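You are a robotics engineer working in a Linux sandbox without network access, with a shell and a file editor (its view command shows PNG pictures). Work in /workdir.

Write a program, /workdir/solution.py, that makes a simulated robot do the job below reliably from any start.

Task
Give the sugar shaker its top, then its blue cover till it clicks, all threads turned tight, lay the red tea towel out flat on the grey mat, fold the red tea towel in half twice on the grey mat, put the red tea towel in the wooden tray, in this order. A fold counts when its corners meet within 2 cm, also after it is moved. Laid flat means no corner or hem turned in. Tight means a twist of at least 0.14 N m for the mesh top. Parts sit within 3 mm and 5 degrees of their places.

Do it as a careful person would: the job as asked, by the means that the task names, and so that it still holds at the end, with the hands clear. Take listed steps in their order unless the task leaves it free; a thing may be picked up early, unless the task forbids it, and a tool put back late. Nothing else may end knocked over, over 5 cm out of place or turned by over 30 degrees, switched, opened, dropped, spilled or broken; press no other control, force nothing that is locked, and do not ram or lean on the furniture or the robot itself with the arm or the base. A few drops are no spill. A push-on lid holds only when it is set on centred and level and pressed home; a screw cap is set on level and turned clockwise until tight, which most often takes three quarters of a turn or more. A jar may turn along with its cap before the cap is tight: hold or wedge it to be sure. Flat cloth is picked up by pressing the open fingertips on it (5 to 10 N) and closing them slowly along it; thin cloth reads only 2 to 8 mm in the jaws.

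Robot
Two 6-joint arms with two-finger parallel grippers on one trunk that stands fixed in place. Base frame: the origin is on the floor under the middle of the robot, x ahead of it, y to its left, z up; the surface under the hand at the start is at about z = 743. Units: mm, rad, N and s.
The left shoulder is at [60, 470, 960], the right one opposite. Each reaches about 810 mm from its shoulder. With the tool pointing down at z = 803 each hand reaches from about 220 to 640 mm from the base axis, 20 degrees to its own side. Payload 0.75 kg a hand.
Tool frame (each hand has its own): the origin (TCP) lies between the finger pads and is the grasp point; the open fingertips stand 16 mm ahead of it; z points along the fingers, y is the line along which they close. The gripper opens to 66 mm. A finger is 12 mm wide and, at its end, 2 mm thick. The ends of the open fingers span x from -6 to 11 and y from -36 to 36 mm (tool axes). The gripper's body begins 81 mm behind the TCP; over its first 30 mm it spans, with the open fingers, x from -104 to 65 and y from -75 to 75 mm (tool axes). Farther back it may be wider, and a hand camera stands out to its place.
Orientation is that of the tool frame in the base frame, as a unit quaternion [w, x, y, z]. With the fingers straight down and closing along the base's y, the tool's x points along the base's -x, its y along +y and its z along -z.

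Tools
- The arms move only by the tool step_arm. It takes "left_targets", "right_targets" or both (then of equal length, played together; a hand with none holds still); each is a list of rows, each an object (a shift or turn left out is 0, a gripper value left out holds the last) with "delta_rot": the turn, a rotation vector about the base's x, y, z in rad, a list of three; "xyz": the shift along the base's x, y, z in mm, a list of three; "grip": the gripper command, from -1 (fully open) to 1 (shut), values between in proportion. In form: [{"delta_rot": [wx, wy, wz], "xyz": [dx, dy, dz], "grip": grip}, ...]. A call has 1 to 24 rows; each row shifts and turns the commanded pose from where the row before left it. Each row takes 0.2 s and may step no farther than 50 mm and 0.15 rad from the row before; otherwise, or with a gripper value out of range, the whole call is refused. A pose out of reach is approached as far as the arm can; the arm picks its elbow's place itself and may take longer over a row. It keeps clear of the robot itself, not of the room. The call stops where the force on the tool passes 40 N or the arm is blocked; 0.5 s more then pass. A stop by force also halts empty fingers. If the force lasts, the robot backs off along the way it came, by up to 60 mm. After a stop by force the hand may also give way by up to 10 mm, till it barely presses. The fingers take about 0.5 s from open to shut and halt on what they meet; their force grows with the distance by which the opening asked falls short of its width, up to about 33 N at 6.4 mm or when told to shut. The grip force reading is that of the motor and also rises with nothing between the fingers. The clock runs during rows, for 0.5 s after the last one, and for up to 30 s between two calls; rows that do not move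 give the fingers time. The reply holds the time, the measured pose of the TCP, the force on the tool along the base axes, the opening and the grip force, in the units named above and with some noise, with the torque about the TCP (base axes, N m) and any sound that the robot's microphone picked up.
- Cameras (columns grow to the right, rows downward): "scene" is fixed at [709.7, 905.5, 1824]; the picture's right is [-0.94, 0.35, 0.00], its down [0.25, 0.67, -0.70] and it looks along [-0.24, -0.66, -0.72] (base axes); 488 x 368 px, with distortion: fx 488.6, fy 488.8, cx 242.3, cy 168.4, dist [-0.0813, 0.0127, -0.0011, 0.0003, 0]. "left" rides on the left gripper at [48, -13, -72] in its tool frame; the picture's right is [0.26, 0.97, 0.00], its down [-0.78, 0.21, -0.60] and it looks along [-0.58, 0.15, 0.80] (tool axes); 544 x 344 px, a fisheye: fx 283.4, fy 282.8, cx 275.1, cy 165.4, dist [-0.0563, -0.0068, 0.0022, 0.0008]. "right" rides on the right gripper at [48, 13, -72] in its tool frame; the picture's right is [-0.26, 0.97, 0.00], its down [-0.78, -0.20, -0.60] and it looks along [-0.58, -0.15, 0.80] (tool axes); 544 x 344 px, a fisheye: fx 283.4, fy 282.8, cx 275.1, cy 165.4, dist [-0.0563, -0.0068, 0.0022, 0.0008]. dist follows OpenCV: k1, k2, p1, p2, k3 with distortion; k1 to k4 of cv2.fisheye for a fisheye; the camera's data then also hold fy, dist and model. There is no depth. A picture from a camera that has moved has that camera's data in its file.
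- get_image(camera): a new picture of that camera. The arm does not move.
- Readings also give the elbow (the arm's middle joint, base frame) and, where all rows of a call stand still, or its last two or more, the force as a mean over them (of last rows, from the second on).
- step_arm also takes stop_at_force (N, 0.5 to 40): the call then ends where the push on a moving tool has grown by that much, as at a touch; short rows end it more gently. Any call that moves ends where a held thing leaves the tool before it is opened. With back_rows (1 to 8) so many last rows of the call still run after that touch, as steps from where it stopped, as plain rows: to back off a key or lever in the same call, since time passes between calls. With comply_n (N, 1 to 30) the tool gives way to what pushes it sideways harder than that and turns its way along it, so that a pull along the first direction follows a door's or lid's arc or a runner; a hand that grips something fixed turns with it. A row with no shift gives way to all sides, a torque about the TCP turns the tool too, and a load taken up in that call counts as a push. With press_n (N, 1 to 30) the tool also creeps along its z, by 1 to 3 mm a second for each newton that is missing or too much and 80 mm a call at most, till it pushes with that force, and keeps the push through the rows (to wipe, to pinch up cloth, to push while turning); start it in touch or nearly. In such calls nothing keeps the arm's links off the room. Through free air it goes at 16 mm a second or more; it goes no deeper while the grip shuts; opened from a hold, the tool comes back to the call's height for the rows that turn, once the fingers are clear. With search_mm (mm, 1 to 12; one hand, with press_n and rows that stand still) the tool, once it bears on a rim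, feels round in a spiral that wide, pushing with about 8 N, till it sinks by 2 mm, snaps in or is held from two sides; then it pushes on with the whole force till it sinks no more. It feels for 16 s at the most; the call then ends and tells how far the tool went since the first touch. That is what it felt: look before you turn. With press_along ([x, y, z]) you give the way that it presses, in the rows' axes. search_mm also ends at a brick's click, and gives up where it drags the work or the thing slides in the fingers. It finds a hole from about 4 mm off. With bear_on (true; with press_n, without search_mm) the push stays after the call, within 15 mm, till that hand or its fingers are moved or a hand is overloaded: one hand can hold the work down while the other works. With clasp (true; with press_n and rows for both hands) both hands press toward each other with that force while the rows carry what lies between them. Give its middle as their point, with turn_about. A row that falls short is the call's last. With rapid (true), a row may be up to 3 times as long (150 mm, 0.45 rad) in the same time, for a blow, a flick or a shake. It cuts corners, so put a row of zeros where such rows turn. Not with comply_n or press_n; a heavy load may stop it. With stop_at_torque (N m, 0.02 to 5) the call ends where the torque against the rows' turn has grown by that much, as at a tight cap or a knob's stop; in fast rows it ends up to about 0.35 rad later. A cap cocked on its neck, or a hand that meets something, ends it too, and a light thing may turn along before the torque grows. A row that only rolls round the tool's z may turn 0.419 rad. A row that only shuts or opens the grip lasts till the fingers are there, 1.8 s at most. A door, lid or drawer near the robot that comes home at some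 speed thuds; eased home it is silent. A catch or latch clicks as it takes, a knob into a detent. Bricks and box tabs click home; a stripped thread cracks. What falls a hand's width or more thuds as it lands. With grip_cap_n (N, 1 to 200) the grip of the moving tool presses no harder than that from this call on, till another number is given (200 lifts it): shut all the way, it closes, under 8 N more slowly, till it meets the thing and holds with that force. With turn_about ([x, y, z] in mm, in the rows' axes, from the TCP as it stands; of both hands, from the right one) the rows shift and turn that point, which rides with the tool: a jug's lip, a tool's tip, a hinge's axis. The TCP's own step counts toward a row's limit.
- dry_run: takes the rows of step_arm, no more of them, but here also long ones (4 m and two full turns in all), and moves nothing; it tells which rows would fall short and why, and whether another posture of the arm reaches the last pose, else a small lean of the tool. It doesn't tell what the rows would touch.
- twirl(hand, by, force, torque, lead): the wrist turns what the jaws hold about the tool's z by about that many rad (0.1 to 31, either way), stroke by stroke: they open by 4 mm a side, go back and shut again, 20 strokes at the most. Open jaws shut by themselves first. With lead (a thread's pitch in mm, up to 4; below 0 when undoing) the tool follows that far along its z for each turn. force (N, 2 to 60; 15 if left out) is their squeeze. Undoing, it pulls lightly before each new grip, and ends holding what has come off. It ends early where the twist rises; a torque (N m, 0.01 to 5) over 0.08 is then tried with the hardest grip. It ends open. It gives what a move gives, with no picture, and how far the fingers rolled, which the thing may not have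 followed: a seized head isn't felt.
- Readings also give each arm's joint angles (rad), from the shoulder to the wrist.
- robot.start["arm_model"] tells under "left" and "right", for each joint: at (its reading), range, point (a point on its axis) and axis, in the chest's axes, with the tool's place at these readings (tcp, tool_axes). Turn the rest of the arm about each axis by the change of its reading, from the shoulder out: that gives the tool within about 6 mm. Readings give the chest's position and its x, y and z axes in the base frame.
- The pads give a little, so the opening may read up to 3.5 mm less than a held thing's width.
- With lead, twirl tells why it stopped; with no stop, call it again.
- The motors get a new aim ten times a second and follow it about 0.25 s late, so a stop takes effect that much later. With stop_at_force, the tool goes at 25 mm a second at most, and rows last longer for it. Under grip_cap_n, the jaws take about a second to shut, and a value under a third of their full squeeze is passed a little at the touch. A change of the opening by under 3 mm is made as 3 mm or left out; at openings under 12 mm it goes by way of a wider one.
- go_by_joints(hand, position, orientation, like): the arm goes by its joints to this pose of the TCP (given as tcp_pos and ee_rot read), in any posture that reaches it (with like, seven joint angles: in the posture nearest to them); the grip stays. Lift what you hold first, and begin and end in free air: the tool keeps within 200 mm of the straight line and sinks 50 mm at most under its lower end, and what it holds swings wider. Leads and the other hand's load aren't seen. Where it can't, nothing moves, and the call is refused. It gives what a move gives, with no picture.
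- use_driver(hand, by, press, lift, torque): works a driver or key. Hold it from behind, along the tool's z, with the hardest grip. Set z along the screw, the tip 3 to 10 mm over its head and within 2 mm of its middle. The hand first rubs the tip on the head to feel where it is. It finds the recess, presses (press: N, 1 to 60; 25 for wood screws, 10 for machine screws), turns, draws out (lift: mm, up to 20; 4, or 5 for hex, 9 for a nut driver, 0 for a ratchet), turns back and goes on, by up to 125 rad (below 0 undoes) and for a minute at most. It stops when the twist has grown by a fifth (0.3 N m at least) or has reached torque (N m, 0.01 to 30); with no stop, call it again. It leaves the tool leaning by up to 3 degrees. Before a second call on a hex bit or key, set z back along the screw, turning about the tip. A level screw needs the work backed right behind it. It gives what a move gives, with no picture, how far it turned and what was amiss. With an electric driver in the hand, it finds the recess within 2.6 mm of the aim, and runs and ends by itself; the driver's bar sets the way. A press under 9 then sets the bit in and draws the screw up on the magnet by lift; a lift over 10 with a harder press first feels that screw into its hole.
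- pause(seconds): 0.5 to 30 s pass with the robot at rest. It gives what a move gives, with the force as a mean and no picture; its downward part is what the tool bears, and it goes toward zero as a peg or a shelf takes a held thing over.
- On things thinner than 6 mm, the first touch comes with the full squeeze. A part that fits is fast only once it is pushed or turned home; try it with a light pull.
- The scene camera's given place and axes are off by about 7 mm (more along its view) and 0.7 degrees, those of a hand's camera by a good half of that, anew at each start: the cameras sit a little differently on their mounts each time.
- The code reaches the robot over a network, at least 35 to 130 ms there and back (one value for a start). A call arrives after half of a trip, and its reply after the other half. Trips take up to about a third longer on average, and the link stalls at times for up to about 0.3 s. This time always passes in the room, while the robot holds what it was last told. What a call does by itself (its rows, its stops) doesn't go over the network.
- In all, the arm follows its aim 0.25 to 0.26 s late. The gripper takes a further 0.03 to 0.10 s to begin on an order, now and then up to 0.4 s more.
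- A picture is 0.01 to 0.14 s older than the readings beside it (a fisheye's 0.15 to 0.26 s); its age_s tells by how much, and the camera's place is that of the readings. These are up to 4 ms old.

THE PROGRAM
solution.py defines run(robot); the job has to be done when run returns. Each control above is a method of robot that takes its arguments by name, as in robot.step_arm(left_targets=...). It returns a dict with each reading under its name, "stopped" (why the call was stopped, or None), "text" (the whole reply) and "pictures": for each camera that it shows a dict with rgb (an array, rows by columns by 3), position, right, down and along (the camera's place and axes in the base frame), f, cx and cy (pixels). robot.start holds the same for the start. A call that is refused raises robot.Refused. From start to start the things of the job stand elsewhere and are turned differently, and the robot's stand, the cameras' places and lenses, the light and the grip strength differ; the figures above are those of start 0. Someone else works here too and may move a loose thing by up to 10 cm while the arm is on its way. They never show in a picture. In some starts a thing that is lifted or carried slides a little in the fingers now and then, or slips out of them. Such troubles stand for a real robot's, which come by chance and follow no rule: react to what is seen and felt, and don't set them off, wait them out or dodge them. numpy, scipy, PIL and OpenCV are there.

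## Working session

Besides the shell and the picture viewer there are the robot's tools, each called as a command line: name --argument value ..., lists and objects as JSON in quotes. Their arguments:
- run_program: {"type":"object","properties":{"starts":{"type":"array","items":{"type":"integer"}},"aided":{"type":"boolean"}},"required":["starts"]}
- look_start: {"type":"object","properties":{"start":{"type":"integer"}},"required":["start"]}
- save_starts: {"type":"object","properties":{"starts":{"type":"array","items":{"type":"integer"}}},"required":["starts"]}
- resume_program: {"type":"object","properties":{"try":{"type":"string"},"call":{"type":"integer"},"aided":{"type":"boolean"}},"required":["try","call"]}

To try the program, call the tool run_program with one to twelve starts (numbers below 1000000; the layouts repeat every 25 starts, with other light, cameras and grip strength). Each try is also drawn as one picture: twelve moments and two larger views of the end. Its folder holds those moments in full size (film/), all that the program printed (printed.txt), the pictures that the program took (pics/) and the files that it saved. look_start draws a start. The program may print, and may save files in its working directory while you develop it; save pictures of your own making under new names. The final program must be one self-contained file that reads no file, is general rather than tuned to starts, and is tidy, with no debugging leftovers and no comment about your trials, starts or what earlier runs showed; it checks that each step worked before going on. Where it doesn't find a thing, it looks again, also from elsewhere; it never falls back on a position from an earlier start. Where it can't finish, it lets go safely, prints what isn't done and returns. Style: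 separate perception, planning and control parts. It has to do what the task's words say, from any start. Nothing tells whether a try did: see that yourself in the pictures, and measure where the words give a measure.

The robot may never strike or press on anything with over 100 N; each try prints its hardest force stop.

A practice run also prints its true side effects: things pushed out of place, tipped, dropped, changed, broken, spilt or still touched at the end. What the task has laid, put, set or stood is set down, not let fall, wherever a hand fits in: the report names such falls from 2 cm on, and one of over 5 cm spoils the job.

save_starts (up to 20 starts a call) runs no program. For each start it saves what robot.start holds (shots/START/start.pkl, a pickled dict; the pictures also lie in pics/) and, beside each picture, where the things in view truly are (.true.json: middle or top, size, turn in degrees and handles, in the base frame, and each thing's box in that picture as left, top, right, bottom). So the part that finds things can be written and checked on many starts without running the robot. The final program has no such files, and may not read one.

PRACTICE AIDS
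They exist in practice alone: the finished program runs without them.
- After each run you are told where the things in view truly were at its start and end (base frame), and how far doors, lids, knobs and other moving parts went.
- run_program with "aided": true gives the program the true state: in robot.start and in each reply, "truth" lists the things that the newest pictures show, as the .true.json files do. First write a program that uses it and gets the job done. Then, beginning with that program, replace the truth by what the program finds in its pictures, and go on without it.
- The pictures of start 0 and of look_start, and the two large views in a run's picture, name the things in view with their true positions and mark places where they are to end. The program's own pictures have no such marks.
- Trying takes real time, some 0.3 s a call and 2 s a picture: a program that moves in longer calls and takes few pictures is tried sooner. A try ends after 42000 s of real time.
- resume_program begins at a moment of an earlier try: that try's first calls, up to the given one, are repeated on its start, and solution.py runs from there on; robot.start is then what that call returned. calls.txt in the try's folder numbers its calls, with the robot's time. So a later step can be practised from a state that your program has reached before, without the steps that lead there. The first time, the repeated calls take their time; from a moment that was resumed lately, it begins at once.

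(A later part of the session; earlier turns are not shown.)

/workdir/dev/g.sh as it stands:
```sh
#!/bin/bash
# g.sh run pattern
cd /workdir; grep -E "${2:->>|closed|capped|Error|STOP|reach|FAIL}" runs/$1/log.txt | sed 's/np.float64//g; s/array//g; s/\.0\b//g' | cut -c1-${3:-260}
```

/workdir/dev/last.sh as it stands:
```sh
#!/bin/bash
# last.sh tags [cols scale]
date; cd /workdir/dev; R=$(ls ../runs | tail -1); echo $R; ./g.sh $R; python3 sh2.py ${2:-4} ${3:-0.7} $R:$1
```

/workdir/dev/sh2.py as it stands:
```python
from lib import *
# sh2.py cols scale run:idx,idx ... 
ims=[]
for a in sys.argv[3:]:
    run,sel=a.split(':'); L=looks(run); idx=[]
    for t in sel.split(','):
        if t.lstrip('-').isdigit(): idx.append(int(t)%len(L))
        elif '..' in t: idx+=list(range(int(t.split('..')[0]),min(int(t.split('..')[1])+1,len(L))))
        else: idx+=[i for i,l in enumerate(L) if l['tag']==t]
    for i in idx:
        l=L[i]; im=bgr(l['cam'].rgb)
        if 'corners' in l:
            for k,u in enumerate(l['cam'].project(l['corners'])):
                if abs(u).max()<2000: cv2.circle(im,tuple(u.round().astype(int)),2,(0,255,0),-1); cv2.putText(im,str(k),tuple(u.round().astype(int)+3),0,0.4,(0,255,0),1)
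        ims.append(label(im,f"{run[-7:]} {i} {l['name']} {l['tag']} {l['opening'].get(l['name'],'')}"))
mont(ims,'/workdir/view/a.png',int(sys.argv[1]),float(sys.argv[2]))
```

resume_program --try "014_start1" --call 174 --aided true

```text
start 1: the program ran to its end; ended at 329 s after 33 calls; force stops 0; side effects: none; picture: runs/018_start1/film.png
truly, at the start (base frame, mm): shaker can middle [684.0, -273.0, 781.0], turned -67.0 degrees; mesh top middle [651.0, -395.0, 750.0], turned -125.0 degrees; blue cover middle [712.0, 243.0, 746.0], turned -71.0 degrees; red tea towel middle [428.0, 441.0, 762.0], its own corners [[390.0, 416.0, 742.0], [424.0, 328.0, 741.0], [496.0, 342.0, 770.0], [512.0, 543.0, 741.0]], 26% lying open; grey mat top [443.0, 40.0, 743.0], turned -90.0 degrees; linen tray top [411.0, -356.0, 745.0], turned -89.0 degrees; tea towel middle [68.0, 1048.0, 913.0], its own corners [[-46.0, 881.0, 911.0], [-41.0, 883.0, 913.0], [-43.0, 890.0, 914.0], [-42.0, 894.0, 916.0]], 26% lying open; wooden tray middle [411.0, -356.0, 752.0], turned -89.0 degrees
truly, at the end (base frame, mm): shaker can middle [684.0, -273.0, 781.0], turned -67.0 degrees; mesh top middle [651.0, -395.0, 750.0], turned -125.0 degrees; blue cover middle [712.0, 243.0, 746.0], turned -71.0 degrees; red tea towel middle [329.0, -22.0, 755.0], its own corners [[322.0, 84.0, 744.0], [288.0, 102.0, 748.0], [362.0, 54.0, 744.0], [367.0, 28.0, 744.0]], 24% lying open; grey mat top [443.0, 40.0, 743.0], turned -90.0 degrees; linen tray top [411.0, -356.0, 745.0], turned -89.0 degrees; wooden tray middle [411.0, -356.0, 752.0], turned -89.0 degrees
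```

```bash
/workdir/dev/last.sh pinched,top,placed,survey
```

```text
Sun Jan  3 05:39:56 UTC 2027
018_start1
[2 285s] >> start [[442, 248, 747], [437, 250, 744], [444, -164, 750], [440, -163, 757]] top 757 open 0.51 l:w65.6 tip[292.2 211.3 929. ] r:w66 tip[ 292.1 -116.1  929.6]
[11 305s] closed 2.4 2.4 26.3
[13 306s] >> pinched [[432, 243, 748], [428, 248, 744], [425, -151, 750], [422, -150, 757]] top 764 open 0.48 l:w47.6 tip[499.1 330.5 896.9] r:w2.4 tip[335.9  45.8 746.7]
[13 306s] >> moved [[-10, -5], [-9, -2], [-18, 13], [-18, 13]]
[16 308s] >> top [[424, 214, 748], [422, 220, 744], [416, -120, 750], [414, -119, 757]] top 842 open 0.39 l:w47.6 tip[499.1 330.5 896.9] r:w2.4 tip[339.3  49.5 827.6]
[19 310s] >> top [[416, 140, 746], [414, 145, 744], [407, -67, 748], [405, -65, 756]] top 905 open 0.25 l:w47.6 tip[499.1 330.5 896.9] r:w2.4 tip[336.1  46.5 891.1]
[22 313s] >> top [[351, 47, 791], [326, 58, 769], [360, 15, 778], [377, -6, 798]] top 1017 open 0.11 l:w47.6 tip[499.1 330.5 896.9] r:w2.4 tip[ 337.5   45.6 1004.1]
[27 322s] >> placed [[322, 88, 746], [287, 104, 749], [362, 59, 744], [368, 34, 744]] top 787 open 0.23 l:w47.6 tip[499.2 330.5 896.9] r:w2.4 tip[ 335.1 -115.   752.5]
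[27 322s] >> spread 107
[33 329s] >> end [[322, 89, 744], [287, 106, 748], [362, 59, 744], [368, 34, 744]] top 781 open 0.24 l:w65.6 tip[293.6 209.1 930.9] r:w66 tip[ 292.  -114.   930.2]
[33 329s] >> spread 108.3
```

View /workdir/view/a.png

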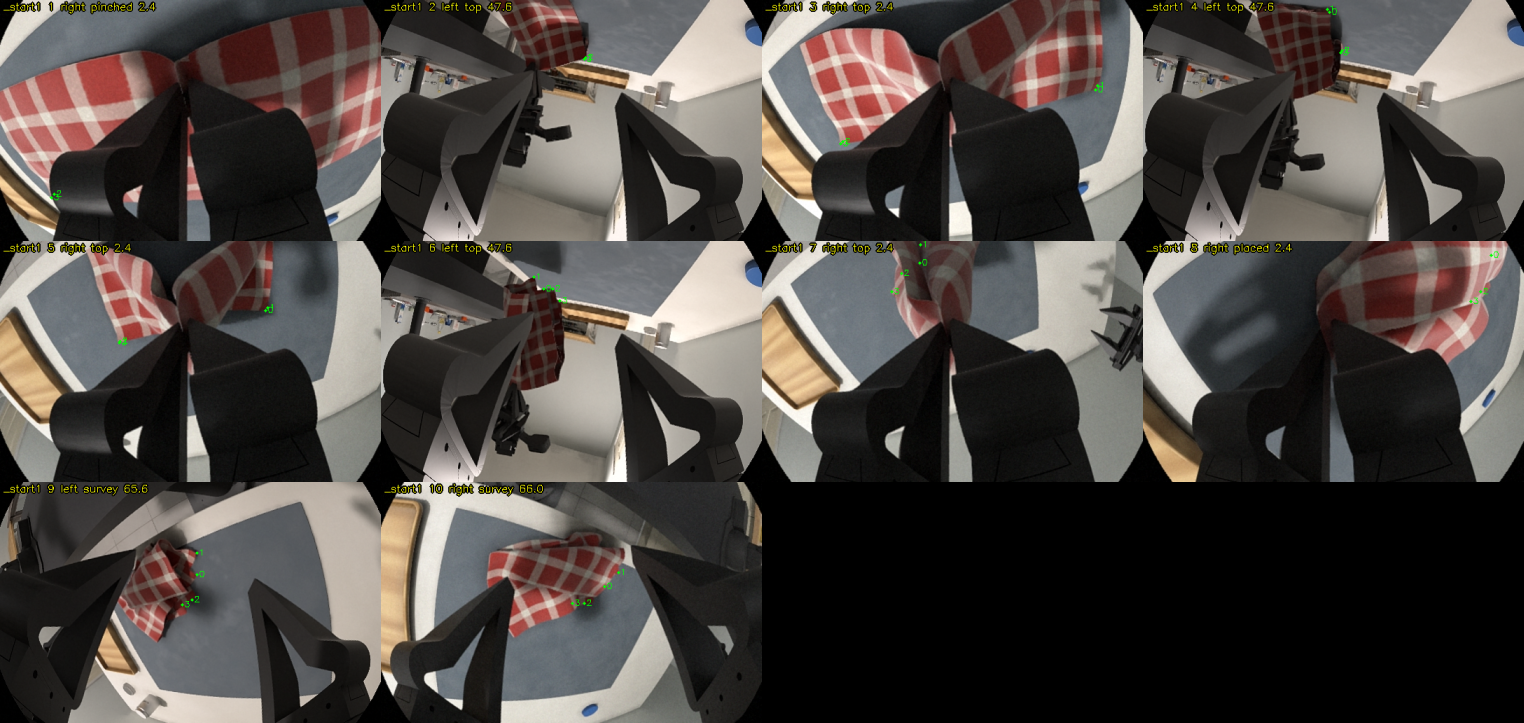

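```bash
cd /workdir; ls; wc -l src/* dev/*.py; cat src/00_head.py src/50_control.py
```

```text
dev
pics
runs
shots
solution.py
src
start0
view
   153 src/00_head.py
   298 src/10_camera.py
   119 src/20_cloth_vision.py
   218 src/50_control.py
    56 src/60_setup.py
   248 src/70_spread.py
    15 dev/a1.py
    24 dev/a2.py
    35 dev/a3.py
    20 dev/a4.py
    20 dev/a5.py
    73 dev/base.py
    22 dev/c1.py
    18 dev/c2.py
    71 dev/cam.py
    99 dev/clothx.py
    27 dev/e1.py
    42 dev/e2.py
    46 dev/f1.py
    25 dev/f2.py
    19 dev/f3.py
    28 dev/f4.py
    21 dev/f5.py
    11 dev/fm.py
    76 dev/harness.py
    70 dev/hooks.py
    17 dev/k1.py
    12 dev/k2.py
    14 dev/layouts.py
    18 dev/lib.py
    13 dev/mont.py
    38 dev/ov.py
    16 dev/sh2.py
    11 dev/show.py
    34 dev/t1.py
    18 dev/t2.py
    20 dev/t3.py
    14 dev/t4.py
    34 dev/x1.py
    53 dev/x2.py
    48 dev/x3.py
     4 dev/x4.py
  2218 total
"""Assemble the sugar shaker, then spread, fold and put away the red tea towel."""
import copy
import itertools

import cv2
import numpy as np
from scipy.optimize import least_squares
from scipy.spatial.transform import Rotation

HANDS = ("left", "right")
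SIDE = {"left": 1.0, "right": -1.0}
UP = np.array([0.0, 0.0, 1.0])

# Sizes of the things and heights of the surfaces, in mm.
TABLE_Z = 740.0
MAT_Z = 743.0
MAT_SIZE = np.array([350.0, 480.0])
TABLE_AREA = (240.0, 860.0, -720.0, 700.0)
TOWEL_SIZE = np.array([280.0, 410.0])

# The hand, in the tool's frame: the point between the fingertips, one finger from its inner face outward,
# and balls (centre and radius) that enclose the whole.
TIP = np.array([3.0, 0.0, 15.0])
FINGER_HULL = np.array([[-3, -1, 15], [10, -1, 15], [10, 3, 15], [-3, 3, 15], [-10, -1, -60], [22, -1, -55],
                        [24, 14, -25], [28, 26, -45], [30, 29, -70], [-10, -1, -80]], float)
HAND_BALLS = np.array([[0, 25, -5, 28], [0, -25, -5, 28], [0, 35, -45, 38], [0, -35, -45, 38], [0, 45, -95, 48],
                       [0, -45, -95, 48], [-75, 0, -105, 52], [50, 0, -85, 42], [0, 0, -150, 60]], float)


class Failure(Exception):
    """A step could not be finished."""


# ======================================================================================
# Geometry
# ======================================================================================

def turn(vector):
    return cv2.Rodrigues(np.asarray(vector, float))[0]


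def turn_vector(matrix):
    return Rotation.from_matrix(matrix).as_rotvec()


def unit(vector):
    vector = np.asarray(vector, float)
    return vector / np.maximum(np.linalg.norm(vector, axis=-1, keepdims=True), 1e-9)


def length(vector):
    return np.linalg.norm(vector, axis=-1)


def heading(vector):
    return float(np.arctan2(vector[1], vector[0]))


def level_direction(angle):
    return np.array([np.cos(angle), np.sin(angle), 0.0])


def wrap(angle):
    return (angle + np.pi) % (2 * np.pi) - np.pi


def at_height(point, z):
    return np.array([point[0], point[1], z], float)


def frame(position, axes=np.eye(3)):
    pose = np.eye(4)
    pose[:3, :3] = axes
    pose[:3, 3] = position
    return pose


def inverse(pose):
    return frame(-pose[:3, :3].T @ pose[:3, 3], pose[:3, :3].T)


def carry(pose, points):
    return np.asarray(points, float) @ pose[:3, :3].T + pose[:3, 3]


def shifted(pose, shift):
    return frame(pose[:3, 3] + shift, pose[:3, :3])


def blend(start, end, share):
    axes = turn(share * turn_vector(end[:3, :3] @ start[:3, :3].T)) @ start[:3, :3]
    return frame(start[:3, 3] + share * (end[:3, 3] - start[:3, 3]), axes)


def pose_gap(start, end):
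    """Distance and angle between two poses."""
    return length(end[:3, 3] - start[:3, 3]), length(turn_vector(end[:3, :3] @ start[:3, :3].T))


def tool_pose(position, azimuth, lean=0.0, roll=0.0):
    """The fingers point down, lean toward the azimuth and close across it."""
    axes = turn(azimuth * UP) @ turn([0, -lean, 0]) @ np.diag([-1.0, 1.0, -1.0]) @ turn(roll * UP)
    return frame(position, axes)


def tip_pose(tip, axes):
    """The pose with these axes that puts the fingertips at a point."""
    return frame(np.asarray(tip, float) - axes[:3, :3] @ TIP, axes[:3, :3])


def other(hand):
    return HANDS[1 - HANDS.index(hand)]


class Chain:
    """Kinematics of one arm."""

    JOINTS = [0, 1, 3, 4, 5, 6]

    def __init__(self, model, chest):
        self.home = np.array(model["at"])[self.JOINTS]
        self.points = np.array(model["point"])[self.JOINTS] + chest
        self.axes = unit(np.array(model["axis"])[self.JOINTS])
        self.limits = np.array(model["range"])[self.JOINTS].T
        tool_axes = Rotation.from_matrix(np.array(model["tool_axes"]).T).as_matrix()
        self.tool = frame(np.array(model["tcp"]) + chest, tool_axes)
        self.shoulder = self.points[1]

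    def links(self, joints):
        """The tool's pose and, for each joint, its axis and a point on it."""
        pose, axes, points = np.eye(4), [], []
        for axis, point, angle in zip(self.axes, self.points, joints - self.home):
            axes.append(pose[:3, :3] @ axis)
            points.append(carry(pose, point))
            rotation = turn(axis * angle)
            pose = pose @ frame(point - rotation @ point, rotation)
        return pose @ self.tool, np.array(axes), np.array(points)

    def pose(self, joints):
        return self.links(joints)[0]

    def solve(self, goal, joints):
        """Joint angles near the given ones that reach the goal, and the miss in mm."""
        for _ in range(40):
            pose, axes, points = self.links(joints)
            error = np.r_[goal[:3, 3] - pose[:3, 3], 200 * turn_vector(goal[:3, :3] @ pose[:3, :3].T)]
            if length(error) < 0.05:
                break
            jacobian = np.hstack([np.cross(axes, pose[:3, 3] - points), 200 * axes])
            step = np.linalg.solve(jacobian @ jacobian.T + 25 * np.eye(6), jacobian @ error)
            joints = np.clip(joints + step * min(1.0, 0.4 / np.abs(step).max()), *self.limits)
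        return joints, length(error)


# ======================================================================================
# Control
# ======================================================================================

OPEN, SHUT = -1.0, 1.0
FULL_OPENING = 66.0
ROW_TIME = 0.2


def grip_for(opening):
    return float(np.clip(1 - 2 * opening / FULL_OPENING, OPEN, SHUT))


def read_pose(reply, hand):
    w, x, y, z = reply[hand + "_ee_rot"]
    return frame(reply[hand + "_tcp_pos"], Rotation.from_quat([x, y, z, w]).as_matrix())


class Arm:
    """One arm: its true pose, and commands that make up for its joints' friction and sag."""

    GIVE = np.array([0.003, 0.0075, 0.005, 0.0, 0.01, 0.0])

    def __init__(self, hand, calibration):
        self.hand, self.calibration, self.chain = hand, calibration, calibration.chains[hand]
        self.lead = np.zeros(6)
        self.joints = None

    def read(self, reply):
        self.joints = np.array(reply[self.hand + "_joint angles"])[Chain.JOINTS]
        self.reading = read_pose(reply, self.hand)
        self.opening = reply[self.hand + "_grip_width"]
        self.force = np.array(reply[self.hand + "_wrist_force"])
        self.moment = np.array(reply[self.hand + "_moment"])

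    @property
    def pose(self):
        return self.calibration.correction(self.hand, self.joints) @ self.reading

    @property
    def position(self):
        return self.pose[:3, 3]

    @property
    def tip(self):
        return carry(self.pose, TIP)

    def balls(self):
        """Centres and radii of balls that together enclose the arm."""
        joints = self.chain.links(self.joints + self.calibration.offsets[self.hand])[2]
        links = np.vstack([np.linspace(joints[1], joints[2], 7), np.linspace(joints[2], joints[4], 7)])
        return (np.vstack([links, carry(self.pose, HAND_BALLS[:, :3])]),
                np.r_[np.full(7, 65.0), np.full(7, 50.0), HAND_BALLS[:, 3]])

    def bearing(self, point):
        """The direction from this arm's shoulder to a point."""
        return heading(np.asarray(point)[:2] - self.chain.shoulder[:2])

    def distance(self, point):
        return length(np.asarray(point)[:2] - self.chain.shoulder[:2])

    def joints_for(self, goal):
        """Joint angles for a pose in the usual posture, and the miss in mm."""
        waist = self.chain.home[0] + self.chain.axes[0, 2] * wrap(self.bearing(goal[:3, 3])
                                                                  - self.bearing(self.chain.points[4]))
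        return self.chain.solve(goal, np.array([waist, 0.4, 1.5, 0.0, 1.1, 0.0]))

    def reaches(self, goal):
        joints, miss = self.joints_for(goal)
        return miss < 0.5 and joints[1] < 1.14 and joints[2] > 0.6 and abs(joints[5]) < 2.9

    def leaned(self, tip, axes):
        """The pose with the fingertips at a point, leaned outward from these axes as far as the reach asks."""
        hinge = np.cross(level_direction(self.bearing(tip)), UP)
        for lean in np.arange(0.0, 1.7, 0.05):
            pose = tip_pose(tip, turn(hinge * lean) @ axes[:3, :3])
            if self.reaches(pose):
                return pose
        raise Failure(f"a place is out of the {self.hand} arm's reach")

    def friction_and_sag(self, joints):
        radius = self.distance(self.chain.links(joints)[2][4])
        return (np.array([0.0025, 0.009 + 2e-5 * radius, 0.007, 0.0015, 0.003, 0.002]),
                np.array([0.0, -5.5e-5 * radius, -0.005, 0.0, 0.0, 0.0]))

    def feel_lead(self):
        """Works out from the motors' effort how far each joint's command lies ahead of it."""
        _, axes, points = self.chain.links(self.joints)
        torques = np.r_[np.cross(axes[:3], points[4] - points[:3]) @ self.force / 1000, axes[3:] @ self.moment]
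        self.lead = -self.GIVE * torques

    def rows(self, poses):
        """The shifts and turns, one for each pose, that take the tool through these true poses."""
        offsets = self.calibration.offsets[self.hand]
        joints, lead = self.joints, self.lead
        aim = self.chain.pose(joints + lead + self.friction_and_sag(joints)[1])
        steps = []
        for pose in poses:
            wanted = self.chain.solve(pose, joints + offsets)[0] - offsets
            friction, sag = self.friction_and_sag(wanted)
            lead = np.clip(lead + (wanted - joints) * np.maximum(friction / 0.002, 1.0), -friction, friction)
            command = self.chain.pose(wanted + lead + sag)
            steps.append(np.r_[command[:3, 3] - aim[:3, 3], turn_vector(command[:3, :3] @ aim[:3, :3].T)])
            joints, aim = wanted, command
        self.plan = (self.joints, joints, lead)
        return np.array(steps)

    def review(self):
        """Updates the joints' lead after the planned rows have run."""
        before, wanted, lead = self.plan
        friction = self.friction_and_sag(wanted)[0]
        moved = self.joints - before
        sliding = (np.abs(moved) > 0.004) & (moved * lead > 0)
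        self.lead = np.where(sliding, np.sign(lead) * friction,
                             np.clip(lead + wanted - self.joints, -friction, friction))


class Rig:
    """Both arms and the cameras, in true base coordinates."""

    def __init__(self, robot):
        self.robot, start = robot, robot.start
        chest = np.array(start["chest position"])
        chains = {hand: Chain(start["arm_model"][hand], chest) for hand in HANDS}
        seats = {hand: inverse(read_pose(start, hand)) @ Camera(start["pictures"][hand]).pose for hand in HANDS}
        self.calibration = Calibration(chains, seats)
        self.arms = {hand: Arm(hand, self.calibration) for hand in HANDS}
        self.steady = True
        self.note(start)

    def note(self, reply):
        self.reply = reply
        for arm in self.arms.values():
            arm.read(reply)
        return reply

    def pause(self, seconds=0.5):
        self.steady = True
        return self.note(self.robot.pause(seconds=seconds))

    def shot(self, name):
        """An uncorrected picture with the joint angles that go with it."""
        if not self.steady:
            self.pause()
        camera = Camera(self.robot.get_image(camera=name)["pictures"][name])
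        if name == "scene":
            return name, camera, None
        camera.mask_fingers(camera.pose @ inverse(self.calibration.seat(name)), self.arms[name].opening)
        return name, camera, self.arms[name].joints

    def look(self, name, hide_arms=True):
        camera = self.calibration.corrected(*self.shot(name))
        for hand in HANDS:
            if hide_arms and hand != name:
                camera.mask_balls(*self.arms[hand].balls())
        return camera

    def send(self, rows, **options):
        """Plays rows (lists of dicts by hand) in as many calls as needed; ends at a stop."""
        count = len(next(iter(rows.values())))
        self.steady = False
        for first in range(0, count, 24):
            targets = {hand + "_targets": part[first:first + 24] for hand, part in rows.items()}
            reply = self.note(self.robot.step_arm(**targets, **options))
            if reply["stopped"]:
                break
        for hand in rows:
            if "measured one" in (reply["stopped"] or ""):
                self.arms[hand].lead = np.zeros(6)
            elif reply["stopped"] or "press_n" in options:
                self.arms[hand].feel_lead()
        return reply

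    def move(self, goals, speed=200.0, grip=None, rest=0, **options):
        """Moves hands in straight lines to a pose each, or through equally long lists of poses."""
        routes = {hand: [self.arms[hand].pose] + (goal if isinstance(goal, list) else [goal])
                  for hand, goal in goals.items()}
        poses = {hand: [] for hand in routes}
        for leg in range(1, len(next(iter(routes.values())))):
            gaps = np.array([pose_gap(route[leg - 1], route[leg]) for route in routes.values()]).max(0)
            count = max(1, int(np.ceil(max(gaps[0] / (speed * ROW_TIME), gaps[1] / min(0.13, speed / 600)) - 0.1)))
            for hand, route in routes.items():
                poses[hand] += [blend(route[leg - 1], route[leg], (k + 1) / count) for k in range(count)]
        steps = {hand: self.arms[hand].rows(part) for hand, part in poses.items()}
        sizes = np.max([np.maximum(length(part[:, :3]) / 49.0, length(part[:, 3:]) / 0.147)
                        for part in steps.values()], axis=0)
        rows = {hand: [] for hand in steps}
        for hand, part in steps.items():
            for step, pieces in zip(part, np.maximum(np.ceil(sizes), 1).astype(int)):
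                rows[hand] += [{"xyz": (step[:3] / pieces).tolist(), "delta_rot": (step[3:] / pieces).tolist()}] * pieces
            rows[hand] += [{"xyz": [0.0, 0.0, 0.0]}] * rest
            if grip is not None:
                rows[hand] = [dict(row, grip=grip) for row in rows[hand]]
        reply = self.send(rows, **options)
        for hand in routes:
            if not reply["stopped"]:
                self.arms[hand].review()
        self.steady = rest >= 2 and not reply["stopped"]
        return reply

    def settle(self, goals, tolerance=1.5, speed=200.0, grip=None):
        """Moves hands to poses and corrects what is left of the way; gives the largest miss in mm."""
        for attempt in range(4):
            self.move(goals, speed=speed if attempt == 0 else 50.0, grip=grip, rest=2)
            gaps = {hand: pose_gap(self.arms[hand].pose, goal[-1] if isinstance(goal, list) else goal)
                    for hand, goal in goals.items()}
            misses = {hand: max(gap[0], 100 * gap[1]) for hand, gap in gaps.items()}
            goals = {hand: goal[-1] if isinstance(goal, list) else goal
                     for hand, goal in goals.items() if misses[hand] > tolerance}
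            if not goals:
                break
        return max(misses.values())

    def hold_still(self, hands, grips, **options):
        """Rows without a shift, one for each grip value (None keeps the grip)."""
        rows = [{"xyz": [0.0, 0.0, 0.0]} if grip is None else {"grip": grip} for grip in grips]
        return self.send({hand: rows for hand in hands}, **options)
```

```bash
cd /workdir; cat src/10_camera.py src/60_setup.py
```

```text
# ======================================================================================
# Perception: cameras and pictures
# ======================================================================================

class Camera:
    """One picture together with the lens and the place it was taken from."""

    def __init__(self, picture):
        self.rgb = np.asarray(picture["rgb"], np.float32)
        axes = np.array([picture["right"], picture["down"], picture["along"]]).T
        self.pose = frame(picture["position"], Rotation.from_matrix(axes).as_matrix())
        self.focal = np.array([picture["f"], picture.get("fy", picture["f"])])
        self.centre = np.array([picture["cx"], picture["cy"]])
        self.dist = np.array(picture.get("dist", np.zeros(5)), float)
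        self.fisheye = picture.get("model") == "fisheye"
        self.clear = np.ones(self.rgb.shape[:2], np.float32)

    @property
    def position(self):
        return self.pose[:3, 3]

    def placed(self, pose):
        camera = copy.copy(self)
        camera.pose = pose
        return camera

    def _fisheye_gain(self, angle):
        square, k = np.minimum(angle * angle, 2.6), self.dist
        return 1 + square * (k[0] + square * (k[1] + square * (k[2] + square * k[3])))

    def _radial_terms(self, xy):
        x, y, k = xy[..., 0], xy[..., 1], self.dist
        square = np.minimum(x * x + y * y, 2.0)
        gain = 1 + square * (k[0] + square * (k[1] + square * k[4]))
        skew = np.stack([2 * k[2] * x * y + k[3] * (square + 2 * x * x),
                         k[2] * (square + 2 * y * y) + 2 * k[3] * x * y], -1)
        return gain[..., None], skew

    def project(self, points):
        local = (np.asarray(points, float) - self.position) @ self.pose[:3, :3]
        if self.fisheye:
            radius = np.hypot(local[..., 0], local[..., 1]) + 1e-9
            angle = np.arctan2(radius, local[..., 2])
            xy = local[..., :2] * (angle * self._fisheye_gain(angle) / radius)[..., None]
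        else:
            xy = local[..., :2] / np.maximum(local[..., 2:], 1.0)
            gain, skew = self._radial_terms(xy)
            xy = xy * gain + skew
        return xy * self.focal + self.centre

    def rays(self, pixels):
        bent = (np.asarray(pixels, float) - self.centre) / self.focal
        if self.fisheye:
            radius = angle = length(bent) + 1e-9
            for _ in range(6):
                angle = radius / self._fisheye_gain(angle)
            local = np.concatenate([bent * (np.sin(angle) / radius)[..., None], np.cos(angle)[..., None]], -1)
        else:
            xy = bent
            for _ in range(6):
                gain, skew = self._radial_terms(xy)
                xy = (bent - skew) / gain
            local = unit(np.concatenate([xy, np.ones_like(xy[..., :1])], -1))
        return local @ self.pose[:3, :3].T

    def on_plane(self, pixels, z):
        rays = self.rays(pixels)
        return self.position + rays * ((z - self.position[2]) / np.minimum(rays[..., 2], -1e-3))[..., None]

    def sees(self, pixels):
        """Whether these pixels lie in the picture and are not hidden by the robot."""
        return sample(self.clear, pixels) > 0.99

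    def mask(self, points):
        """Marks what the hull of these points hides."""
        pixels = np.clip(self.project(points), -3000, 3000).astype(np.int32)
        self.clear = cv2.fillPoly(self.clear.copy(), [cv2.convexHull(pixels)], 0.0)

    def mask_fingers(self, tool, opening):
        """Marks the lens's dark rim and the fingers of the tool that carries this camera."""
        self.clear = cv2.circle(np.zeros_like(self.clear), tuple(self.centre.astype(int).tolist()),
                                int(0.95 * self.focal[0]), 1.0, -1)
        edges = np.vstack([np.linspace(a, b, 5) for a, b in itertools.combinations(FINGER_HULL, 2)])
        for side in (1, -1):
            self.mask(carry(tool, (edges + [0, opening / 2, 0]) * [1, side, 1]))

    def mask_balls(self, centres, radii):
        for centre, radius in zip(centres, radii):
            sight = unit(centre - self.position)
            if sight @ self.pose[:3, 2] > 0.2:
                across = radius * unit(np.cross(sight, [0.01, 0.02, 1.0]))
                self.mask([centre + turn(sight * angle) @ across for angle in np.arange(0, 6.2, 0.52)])


def disc(radius):
    return cv2.getStructuringElement(cv2.MORPH_ELLIPSE, (2 * int(radius) + 1,) * 2)


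def sample(image, pixels):
    """Interpolated values of an image at pixels of any array shape; 0 outside of it."""
    pixels = np.asarray(pixels, np.float32)
    flat = np.clip(pixels.reshape(-1, 2), -9, 9999)
    padded = np.vstack([flat, np.zeros((-len(flat) % 512 or (0 if len(flat) else 512), 2), np.float32)])
    values = cv2.remap(image, padded.reshape(-1, 512, 2), None, cv2.INTER_LINEAR)
    return values.reshape(len(padded), -1)[:len(flat)].reshape(pixels.shape[:-1] + image.shape[2:])


class Grid:
    """A level raster over the table: rows run along x, columns along y."""

    def __init__(self, area, step):
        self.origin, self.step = np.array([area[0], area[2]]), step
        self.xy = np.stack(np.meshgrid(np.arange(area[0], area[1], step), np.arange(area[2], area[3], step),
                                       indexing="ij"), -1)

    def cell(self, points):
        """Column and row of points."""
        return ((np.asarray(points)[..., :2] - self.origin) / self.step)[..., ::-1]

    def place(self, cells):
        return np.asarray(cells, float)[..., ::-1] * self.step + self.origin

    def view(self, camera, z):
        """The picture as seen from above on the plane at height z, and where it is valid."""
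        pixels = camera.project(np.dstack([self.xy, np.full(self.xy.shape[:2], z)]))
        return sample(camera.rgb, pixels), camera.sees(pixels)


def table_white(camera):
    """The colour in which this picture shows the bare table."""
    colours, valid = Grid(TABLE_AREA, 8.0).view(camera, TABLE_Z)
    colours = colours[valid]
    if len(colours) < 20:
        return np.full(3, 200.0)
    level = colours.min(1)
    return np.maximum(np.median(colours[level >= np.percentile(level, 80)], axis=0), 30.0)


def peak_offsets(scores):
    """For each row, the interpolated index of its highest score, and that score."""
    rows = np.arange(len(scores))
    best = np.clip(scores.argmax(1), 1, scores.shape[1] - 2)
    before, peak, after = scores[rows, best - 1], scores[rows, best], scores[rows, best + 1]
    return best + np.clip(0.5 * (before - after) / np.minimum(before - 2 * peak + after, -1e-6), -0.5, 0.5), peak


def picture_normals(camera, points, tangents, outward):
    """Pixels of outline points and the outline's outward normals in the picture."""
    pixels = camera.project(points)
    along = camera.project(points + tangents) - pixels
    normals = unit(np.stack([-along[:, 1], along[:, 0]], 1))
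    return pixels, normals * np.sign(np.sum((camera.project(points + outward) - pixels) * normals, 1))[:, None]


# ======================================================================================
# Perception: the mat, and calibration on its edges
# ======================================================================================

def best_rectangle(grid, inside, outside, size, rim, angles):
    """The rectangle that best covers one score map and is rimmed by another: x, y, angle, score."""
    reach = int((np.hypot(*size) / 2 + rim) / grid.step) + 1
    local = np.mgrid[-reach:reach + 1, -reach:reach + 1].transpose(1, 2, 0) * grid.step
    best = (0.0, 0.0, 0.0, -np.inf)
    for angle in angles:
        beyond = (np.abs(local @ turn(angle * UP)[:2, :2]) - size / 2).max(2)
        score = 0.0
        for values, kernel in ((inside, beyond < 0), (outside, (beyond > 0) & (beyond < rim))):
            score = score + cv2.filter2D(values.astype(np.float32), -1, (kernel / kernel.sum()).astype(np.float32),
                                         borderType=cv2.BORDER_CONSTANT) / 2
        cell = np.unravel_index(score.argmax(), score.shape)
        if score[cell] > best[3]:
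            best = (*grid.xy[cell], angle, score[cell])
    return best


def find_mat(cameras):
    """Rough x, y and angle of the mat, or None."""
    grid = Grid(TABLE_AREA, 5.0)
    grey_blue, bright = np.zeros((2,) + grid.xy.shape[:2])
    for camera in cameras:
        colours, valid = grid.view(camera, MAT_Z)
        colours = colours / table_white(camera)
        level = colours.mean(2)
        grey_blue += valid & (level > 0.22) & (level < 0.72) & (colours[..., 2] > 1.04 * colours[..., 0])
        bright += valid & (level > 0.72) & (colours[..., 2] > 0.85 * colours[..., 0])
    contrast = np.clip(grey_blue - bright, -1, 1)
    *mat, score = best_rectangle(grid, contrast, -contrast, MAT_SIZE, 20.0, np.radians(np.arange(-30, 31, 3)))
    return np.array(mat) if score > 0.4 else None


def mat_frame(mat):
    return frame(at_height(mat, MAT_Z), turn(mat[2] * UP))


def mat_edges(camera, mat, reach):
    """Points on the mat's edge in its own frame, where the picture shows them, and the normals there."""
    points, outward = [], []
    for axis, sign in itertools.product((0, 1), (-1, 1)):
        for place in np.arange(8 - MAT_SIZE[1 - axis] / 2, MAT_SIZE[1 - axis] / 2 - 7, 12.0):
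            outward.append(sign * np.eye(3)[axis])
            points.append(outward[-1] * MAT_SIZE[axis] / 2 + place * np.eye(3)[1 - axis])
    points, outward, pose = np.array(points), np.array(outward), mat_frame(mat)
    side_shows = np.sum((carry(inverse(pose), camera.position) - points) * outward, 1) > 0
    points[side_shows, 2] = TABLE_Z - MAT_Z
    outward = outward @ pose[:3, :3].T
    pixels, normals = picture_normals(camera, carry(pose, points), np.cross(outward, UP), outward)
    steps = np.arange(-reach - 4, reach + 4.1, 0.5)
    probes = pixels[:, None] + normals[:, None] * steps[:, None]
    colours = sample(cv2.GaussianBlur(camera.rgb, (0, 0), 0.7), probes) + 1.0
    grey, blueness, seen = colours.mean(2), colours[..., 2] / colours[..., 0], camera.sees(probes)
    inner, outer = np.s_[:, :-16], np.s_[:, 16:]
    likely = (seen[inner] & seen[outer] & (grey[inner] > 0.25 * grey[outer]) & (grey[outer] > 1.25 * grey[inner])
              & (blueness[inner] > 1.04 * blueness[outer]) & (blueness[outer] > 0.7 * blueness[inner]))
    index, rise = peak_offsets(np.where(likely, grey[:, 9:-7] - grey[:, 7:-9], 0.0))
    found = rise > 6
    pixels = pixels + normals * (0.5 * index - reach)[:, None]
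    return points[found], pixels[found], normals[found]


def finger_edges(camera, hand, reach):
    """The same for the outline of the open fingertips; the camera is placed in the tool's frame."""
    points, tangents, outward = [], [], []
    for side, near in ((SIDE[hand], 0.0), (-SIDE[hand], 0.8)):
        for end, along, out in (([-0.5, 32.5, 14], [3, 0, 0], [0, -1, 0]),
                                ([-2.4, 33 + near, 12], [-0.8, 0, -4], [0, -1, 0]),
                                ([9.5 + near, 33.5, 13], [0.65, 1.35, -3], [1, 0, 0])):
            for count in (0.7, 1.7, 2.7):
                points.append((np.array(end) + count * np.array(along)) * [1, side, 1])
                tangents.append(unit(along) * [1, side, 1])
                outward.append(np.array(out) * [1, side, 1])
    points = np.array(points)
    pixels, normals = picture_normals(camera, points, np.array(tangents), np.array(outward))
    steps = np.arange(-reach - 1, reach + 1.1, 0.5)
    grey = sample(cv2.GaussianBlur(camera.rgb.mean(2), (0, 0), 0.7), pixels[:, None] + normals[:, None] * steps[:, None])
    index, rise = peak_offsets((grey[:, 4:] - grey[:, :-4]) * (grey[:, :-4] < 1.2 * grey.min() + 40))
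    found = rise > 10
    return points[found], (pixels + normals * (0.5 * index - reach)[:, None])[found], normals[found]


class Calibration:
    """Offsets of the joint readings, errors of the camera mounts, and the place of the mat."""

    JOINT_SPREAD = np.array([0.02, 0.02, 0.02, 0.04, 0.03, 0.06])
    HAND_SPREAD = np.array([4.0, 4.0, 4.0, 0.006, 0.006, 0.006])
    SCENE_SPREAD = np.array([8.0, 8.0, 12.0, 0.012, 0.012, 0.012])
    MAT_SPREAD = np.array([30.0, 30.0, 0.1])

    def __init__(self, chains, seats):
        self.chains, self.seats = chains, seats
        self.offsets = {hand: np.zeros(6) for hand in HANDS}
        self.mounts = {name: np.zeros(6) for name in HANDS + ("scene",)}
        self.mat = None

    def correction(self, hand, joints):
        """Takes poses that the readings give at these joint angles to the true ones."""
        chain = self.chains[hand]
        return chain.pose(joints + self.offsets[hand]) @ inverse(chain.pose(joints))

    def mount(self, name):
        return frame(self.mounts[name][:3], turn(self.mounts[name][3:]))

    def seat(self, hand):
        """The true pose of a hand's camera in its tool frame."""
        return self.seats[hand] @ self.mount(hand)

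    def corrected(self, name, camera, joints):
        pose = camera.pose @ self.mount(name)
        return camera.placed(pose if name == "scene" else self.correction(name, joints) @ pose)

    def fit(self, shots):
        """Adjusts everything to (name, camera, joints) shots; gives each one's count of agreeing mat points."""
        blocks = [self.offsets[hand] for hand in HANDS] + list(self.mounts.values()) + [self.mat]
        spread = np.concatenate([self.JOINT_SPREAD] * 2 + [self.HAND_SPREAD] * 2 + [self.SCENE_SPREAD, self.MAT_SPREAD])
        expected = np.r_[np.zeros(30), self.mat]
        scaled = (np.concatenate(blocks) - expected) / spread
        by_hand = [(name, camera) for name, camera, _ in shots if name in HANDS]

        def misses(values):
            for block, part in zip(blocks, np.split(expected + values * spread, np.arange(6, 31, 6))):
                block[:] = part
            to_mat = inverse(mat_frame(self.mat))
            cameras = [self.corrected(*shot) for shot in shots]
            cameras = [camera.placed(to_mat @ camera.pose) for camera in cameras]
            cameras += [camera.placed(self.seat(hand)) for hand, camera in by_hand]
            return [np.sum((camera.project(points) - pixels) * normals, 1)
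                    for camera, (points, pixels, normals) in zip(cameras, edges)]

        for reach in (30, 14, 8, 4, 3):
            edges = [mat_edges(self.corrected(*shot), self.mat, reach) for shot in shots]
            if reach < 30:
                edges += [finger_edges(camera.placed(self.seat(hand)), hand, reach) for hand, camera in by_hand]
            scale = max(reach / 8, 0.4)
            scaled = least_squares(lambda values: np.r_[np.concatenate(misses(values)) / scale, values], scaled,
                                   loss="soft_l1" if reach > 5 else "cauchy", max_nfev=6).x
            agreeing = [int(np.sum(np.abs(miss) < 1.0)) for miss in misses(scaled)]
        return agreeing[:len(shots)]


# ======================================================================================
# Planning: getting ready
# ======================================================================================

TRAVEL_Z = 960.0
CAMERA_LEAN = 0.64


def rest_pose(hand):
    return tool_pose([340.0, SIDE[hand] * 600.0, 1020.0], SIDE[hand] * 0.3)


def viewing_pose(rig, hand, eye, target, azimuth):
    """The tool pose that puts its camera at the eye, aimed at the target, with the fingers toward the azimuth."""
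    along = unit(np.asarray(target, float) - eye)
    right = unit(np.cross(level_direction(azimuth), along))
    camera = frame(eye, np.array([right, np.cross(along, right), along]).T)
    return camera @ inverse(rig.calibration.seats[hand])


def retire(rig, hands):
    """Lifts hands and takes them out to their sides."""
    lifts = {}
    for hand in hands:
        pose = rig.arms[hand].pose
        lifts[hand] = [shifted(pose, UP * np.clip(TRAVEL_Z - 40 - pose[2, 3], 0, None)), rest_pose(hand)]
    rig.move(lifts, speed=240.0)


def calibrate(rig):
    """Finds the mat and calibrates the arms and cameras on it."""
    calibration = rig.calibration
    retire(rig, HANDS)
    shots = [rig.shot("scene")]
    calibration.mat = find_mat([shots[0][1]])
    if calibration.mat is None:
        rig.move({hand: tool_pose([330.0, SIDE[hand] * 260.0, 1080.0], -SIDE[hand] * 1.1) for hand in HANDS}, rest=2)
        calibration.mat = find_mat([rig.shot(hand)[1] for hand in HANDS])
    if calibration.mat is None:
        raise Failure("the grey mat was not found")
    centre = at_height(calibration.mat, MAT_Z)
    stations = [(0, 330, 330, 0.0), (-170, 290, 250, 0.5), (-220, 170, 330, 0.0), (-150, 170, 210, -0.5),
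                (-70, 210, 320, -0.6), (-40, 240, 200, 0.0), (20, 300, 250, 0.4)]
    for x, y, z, twist in stations:
        goals = {}
        for hand in HANDS:
            eye = centre + [x, SIDE[hand] * (y + 20), z]
            target = centre + [0.2 * x, 0.2 * SIDE[hand] * y, 0]
            goals[hand] = viewing_pose(rig, hand, eye, target, heading(target - eye) + SIDE[hand] * twist)
        rig.move(goals, speed=240.0, rest=3)
        shots += [rig.shot(hand) for hand in HANDS]
    agreeing = np.array(calibration.fit(shots))
    if min(np.median(agreeing[1::2]), np.median(agreeing[2::2])) < 20:
        raise Failure("the hand cameras could not be calibrated on the mat")
```

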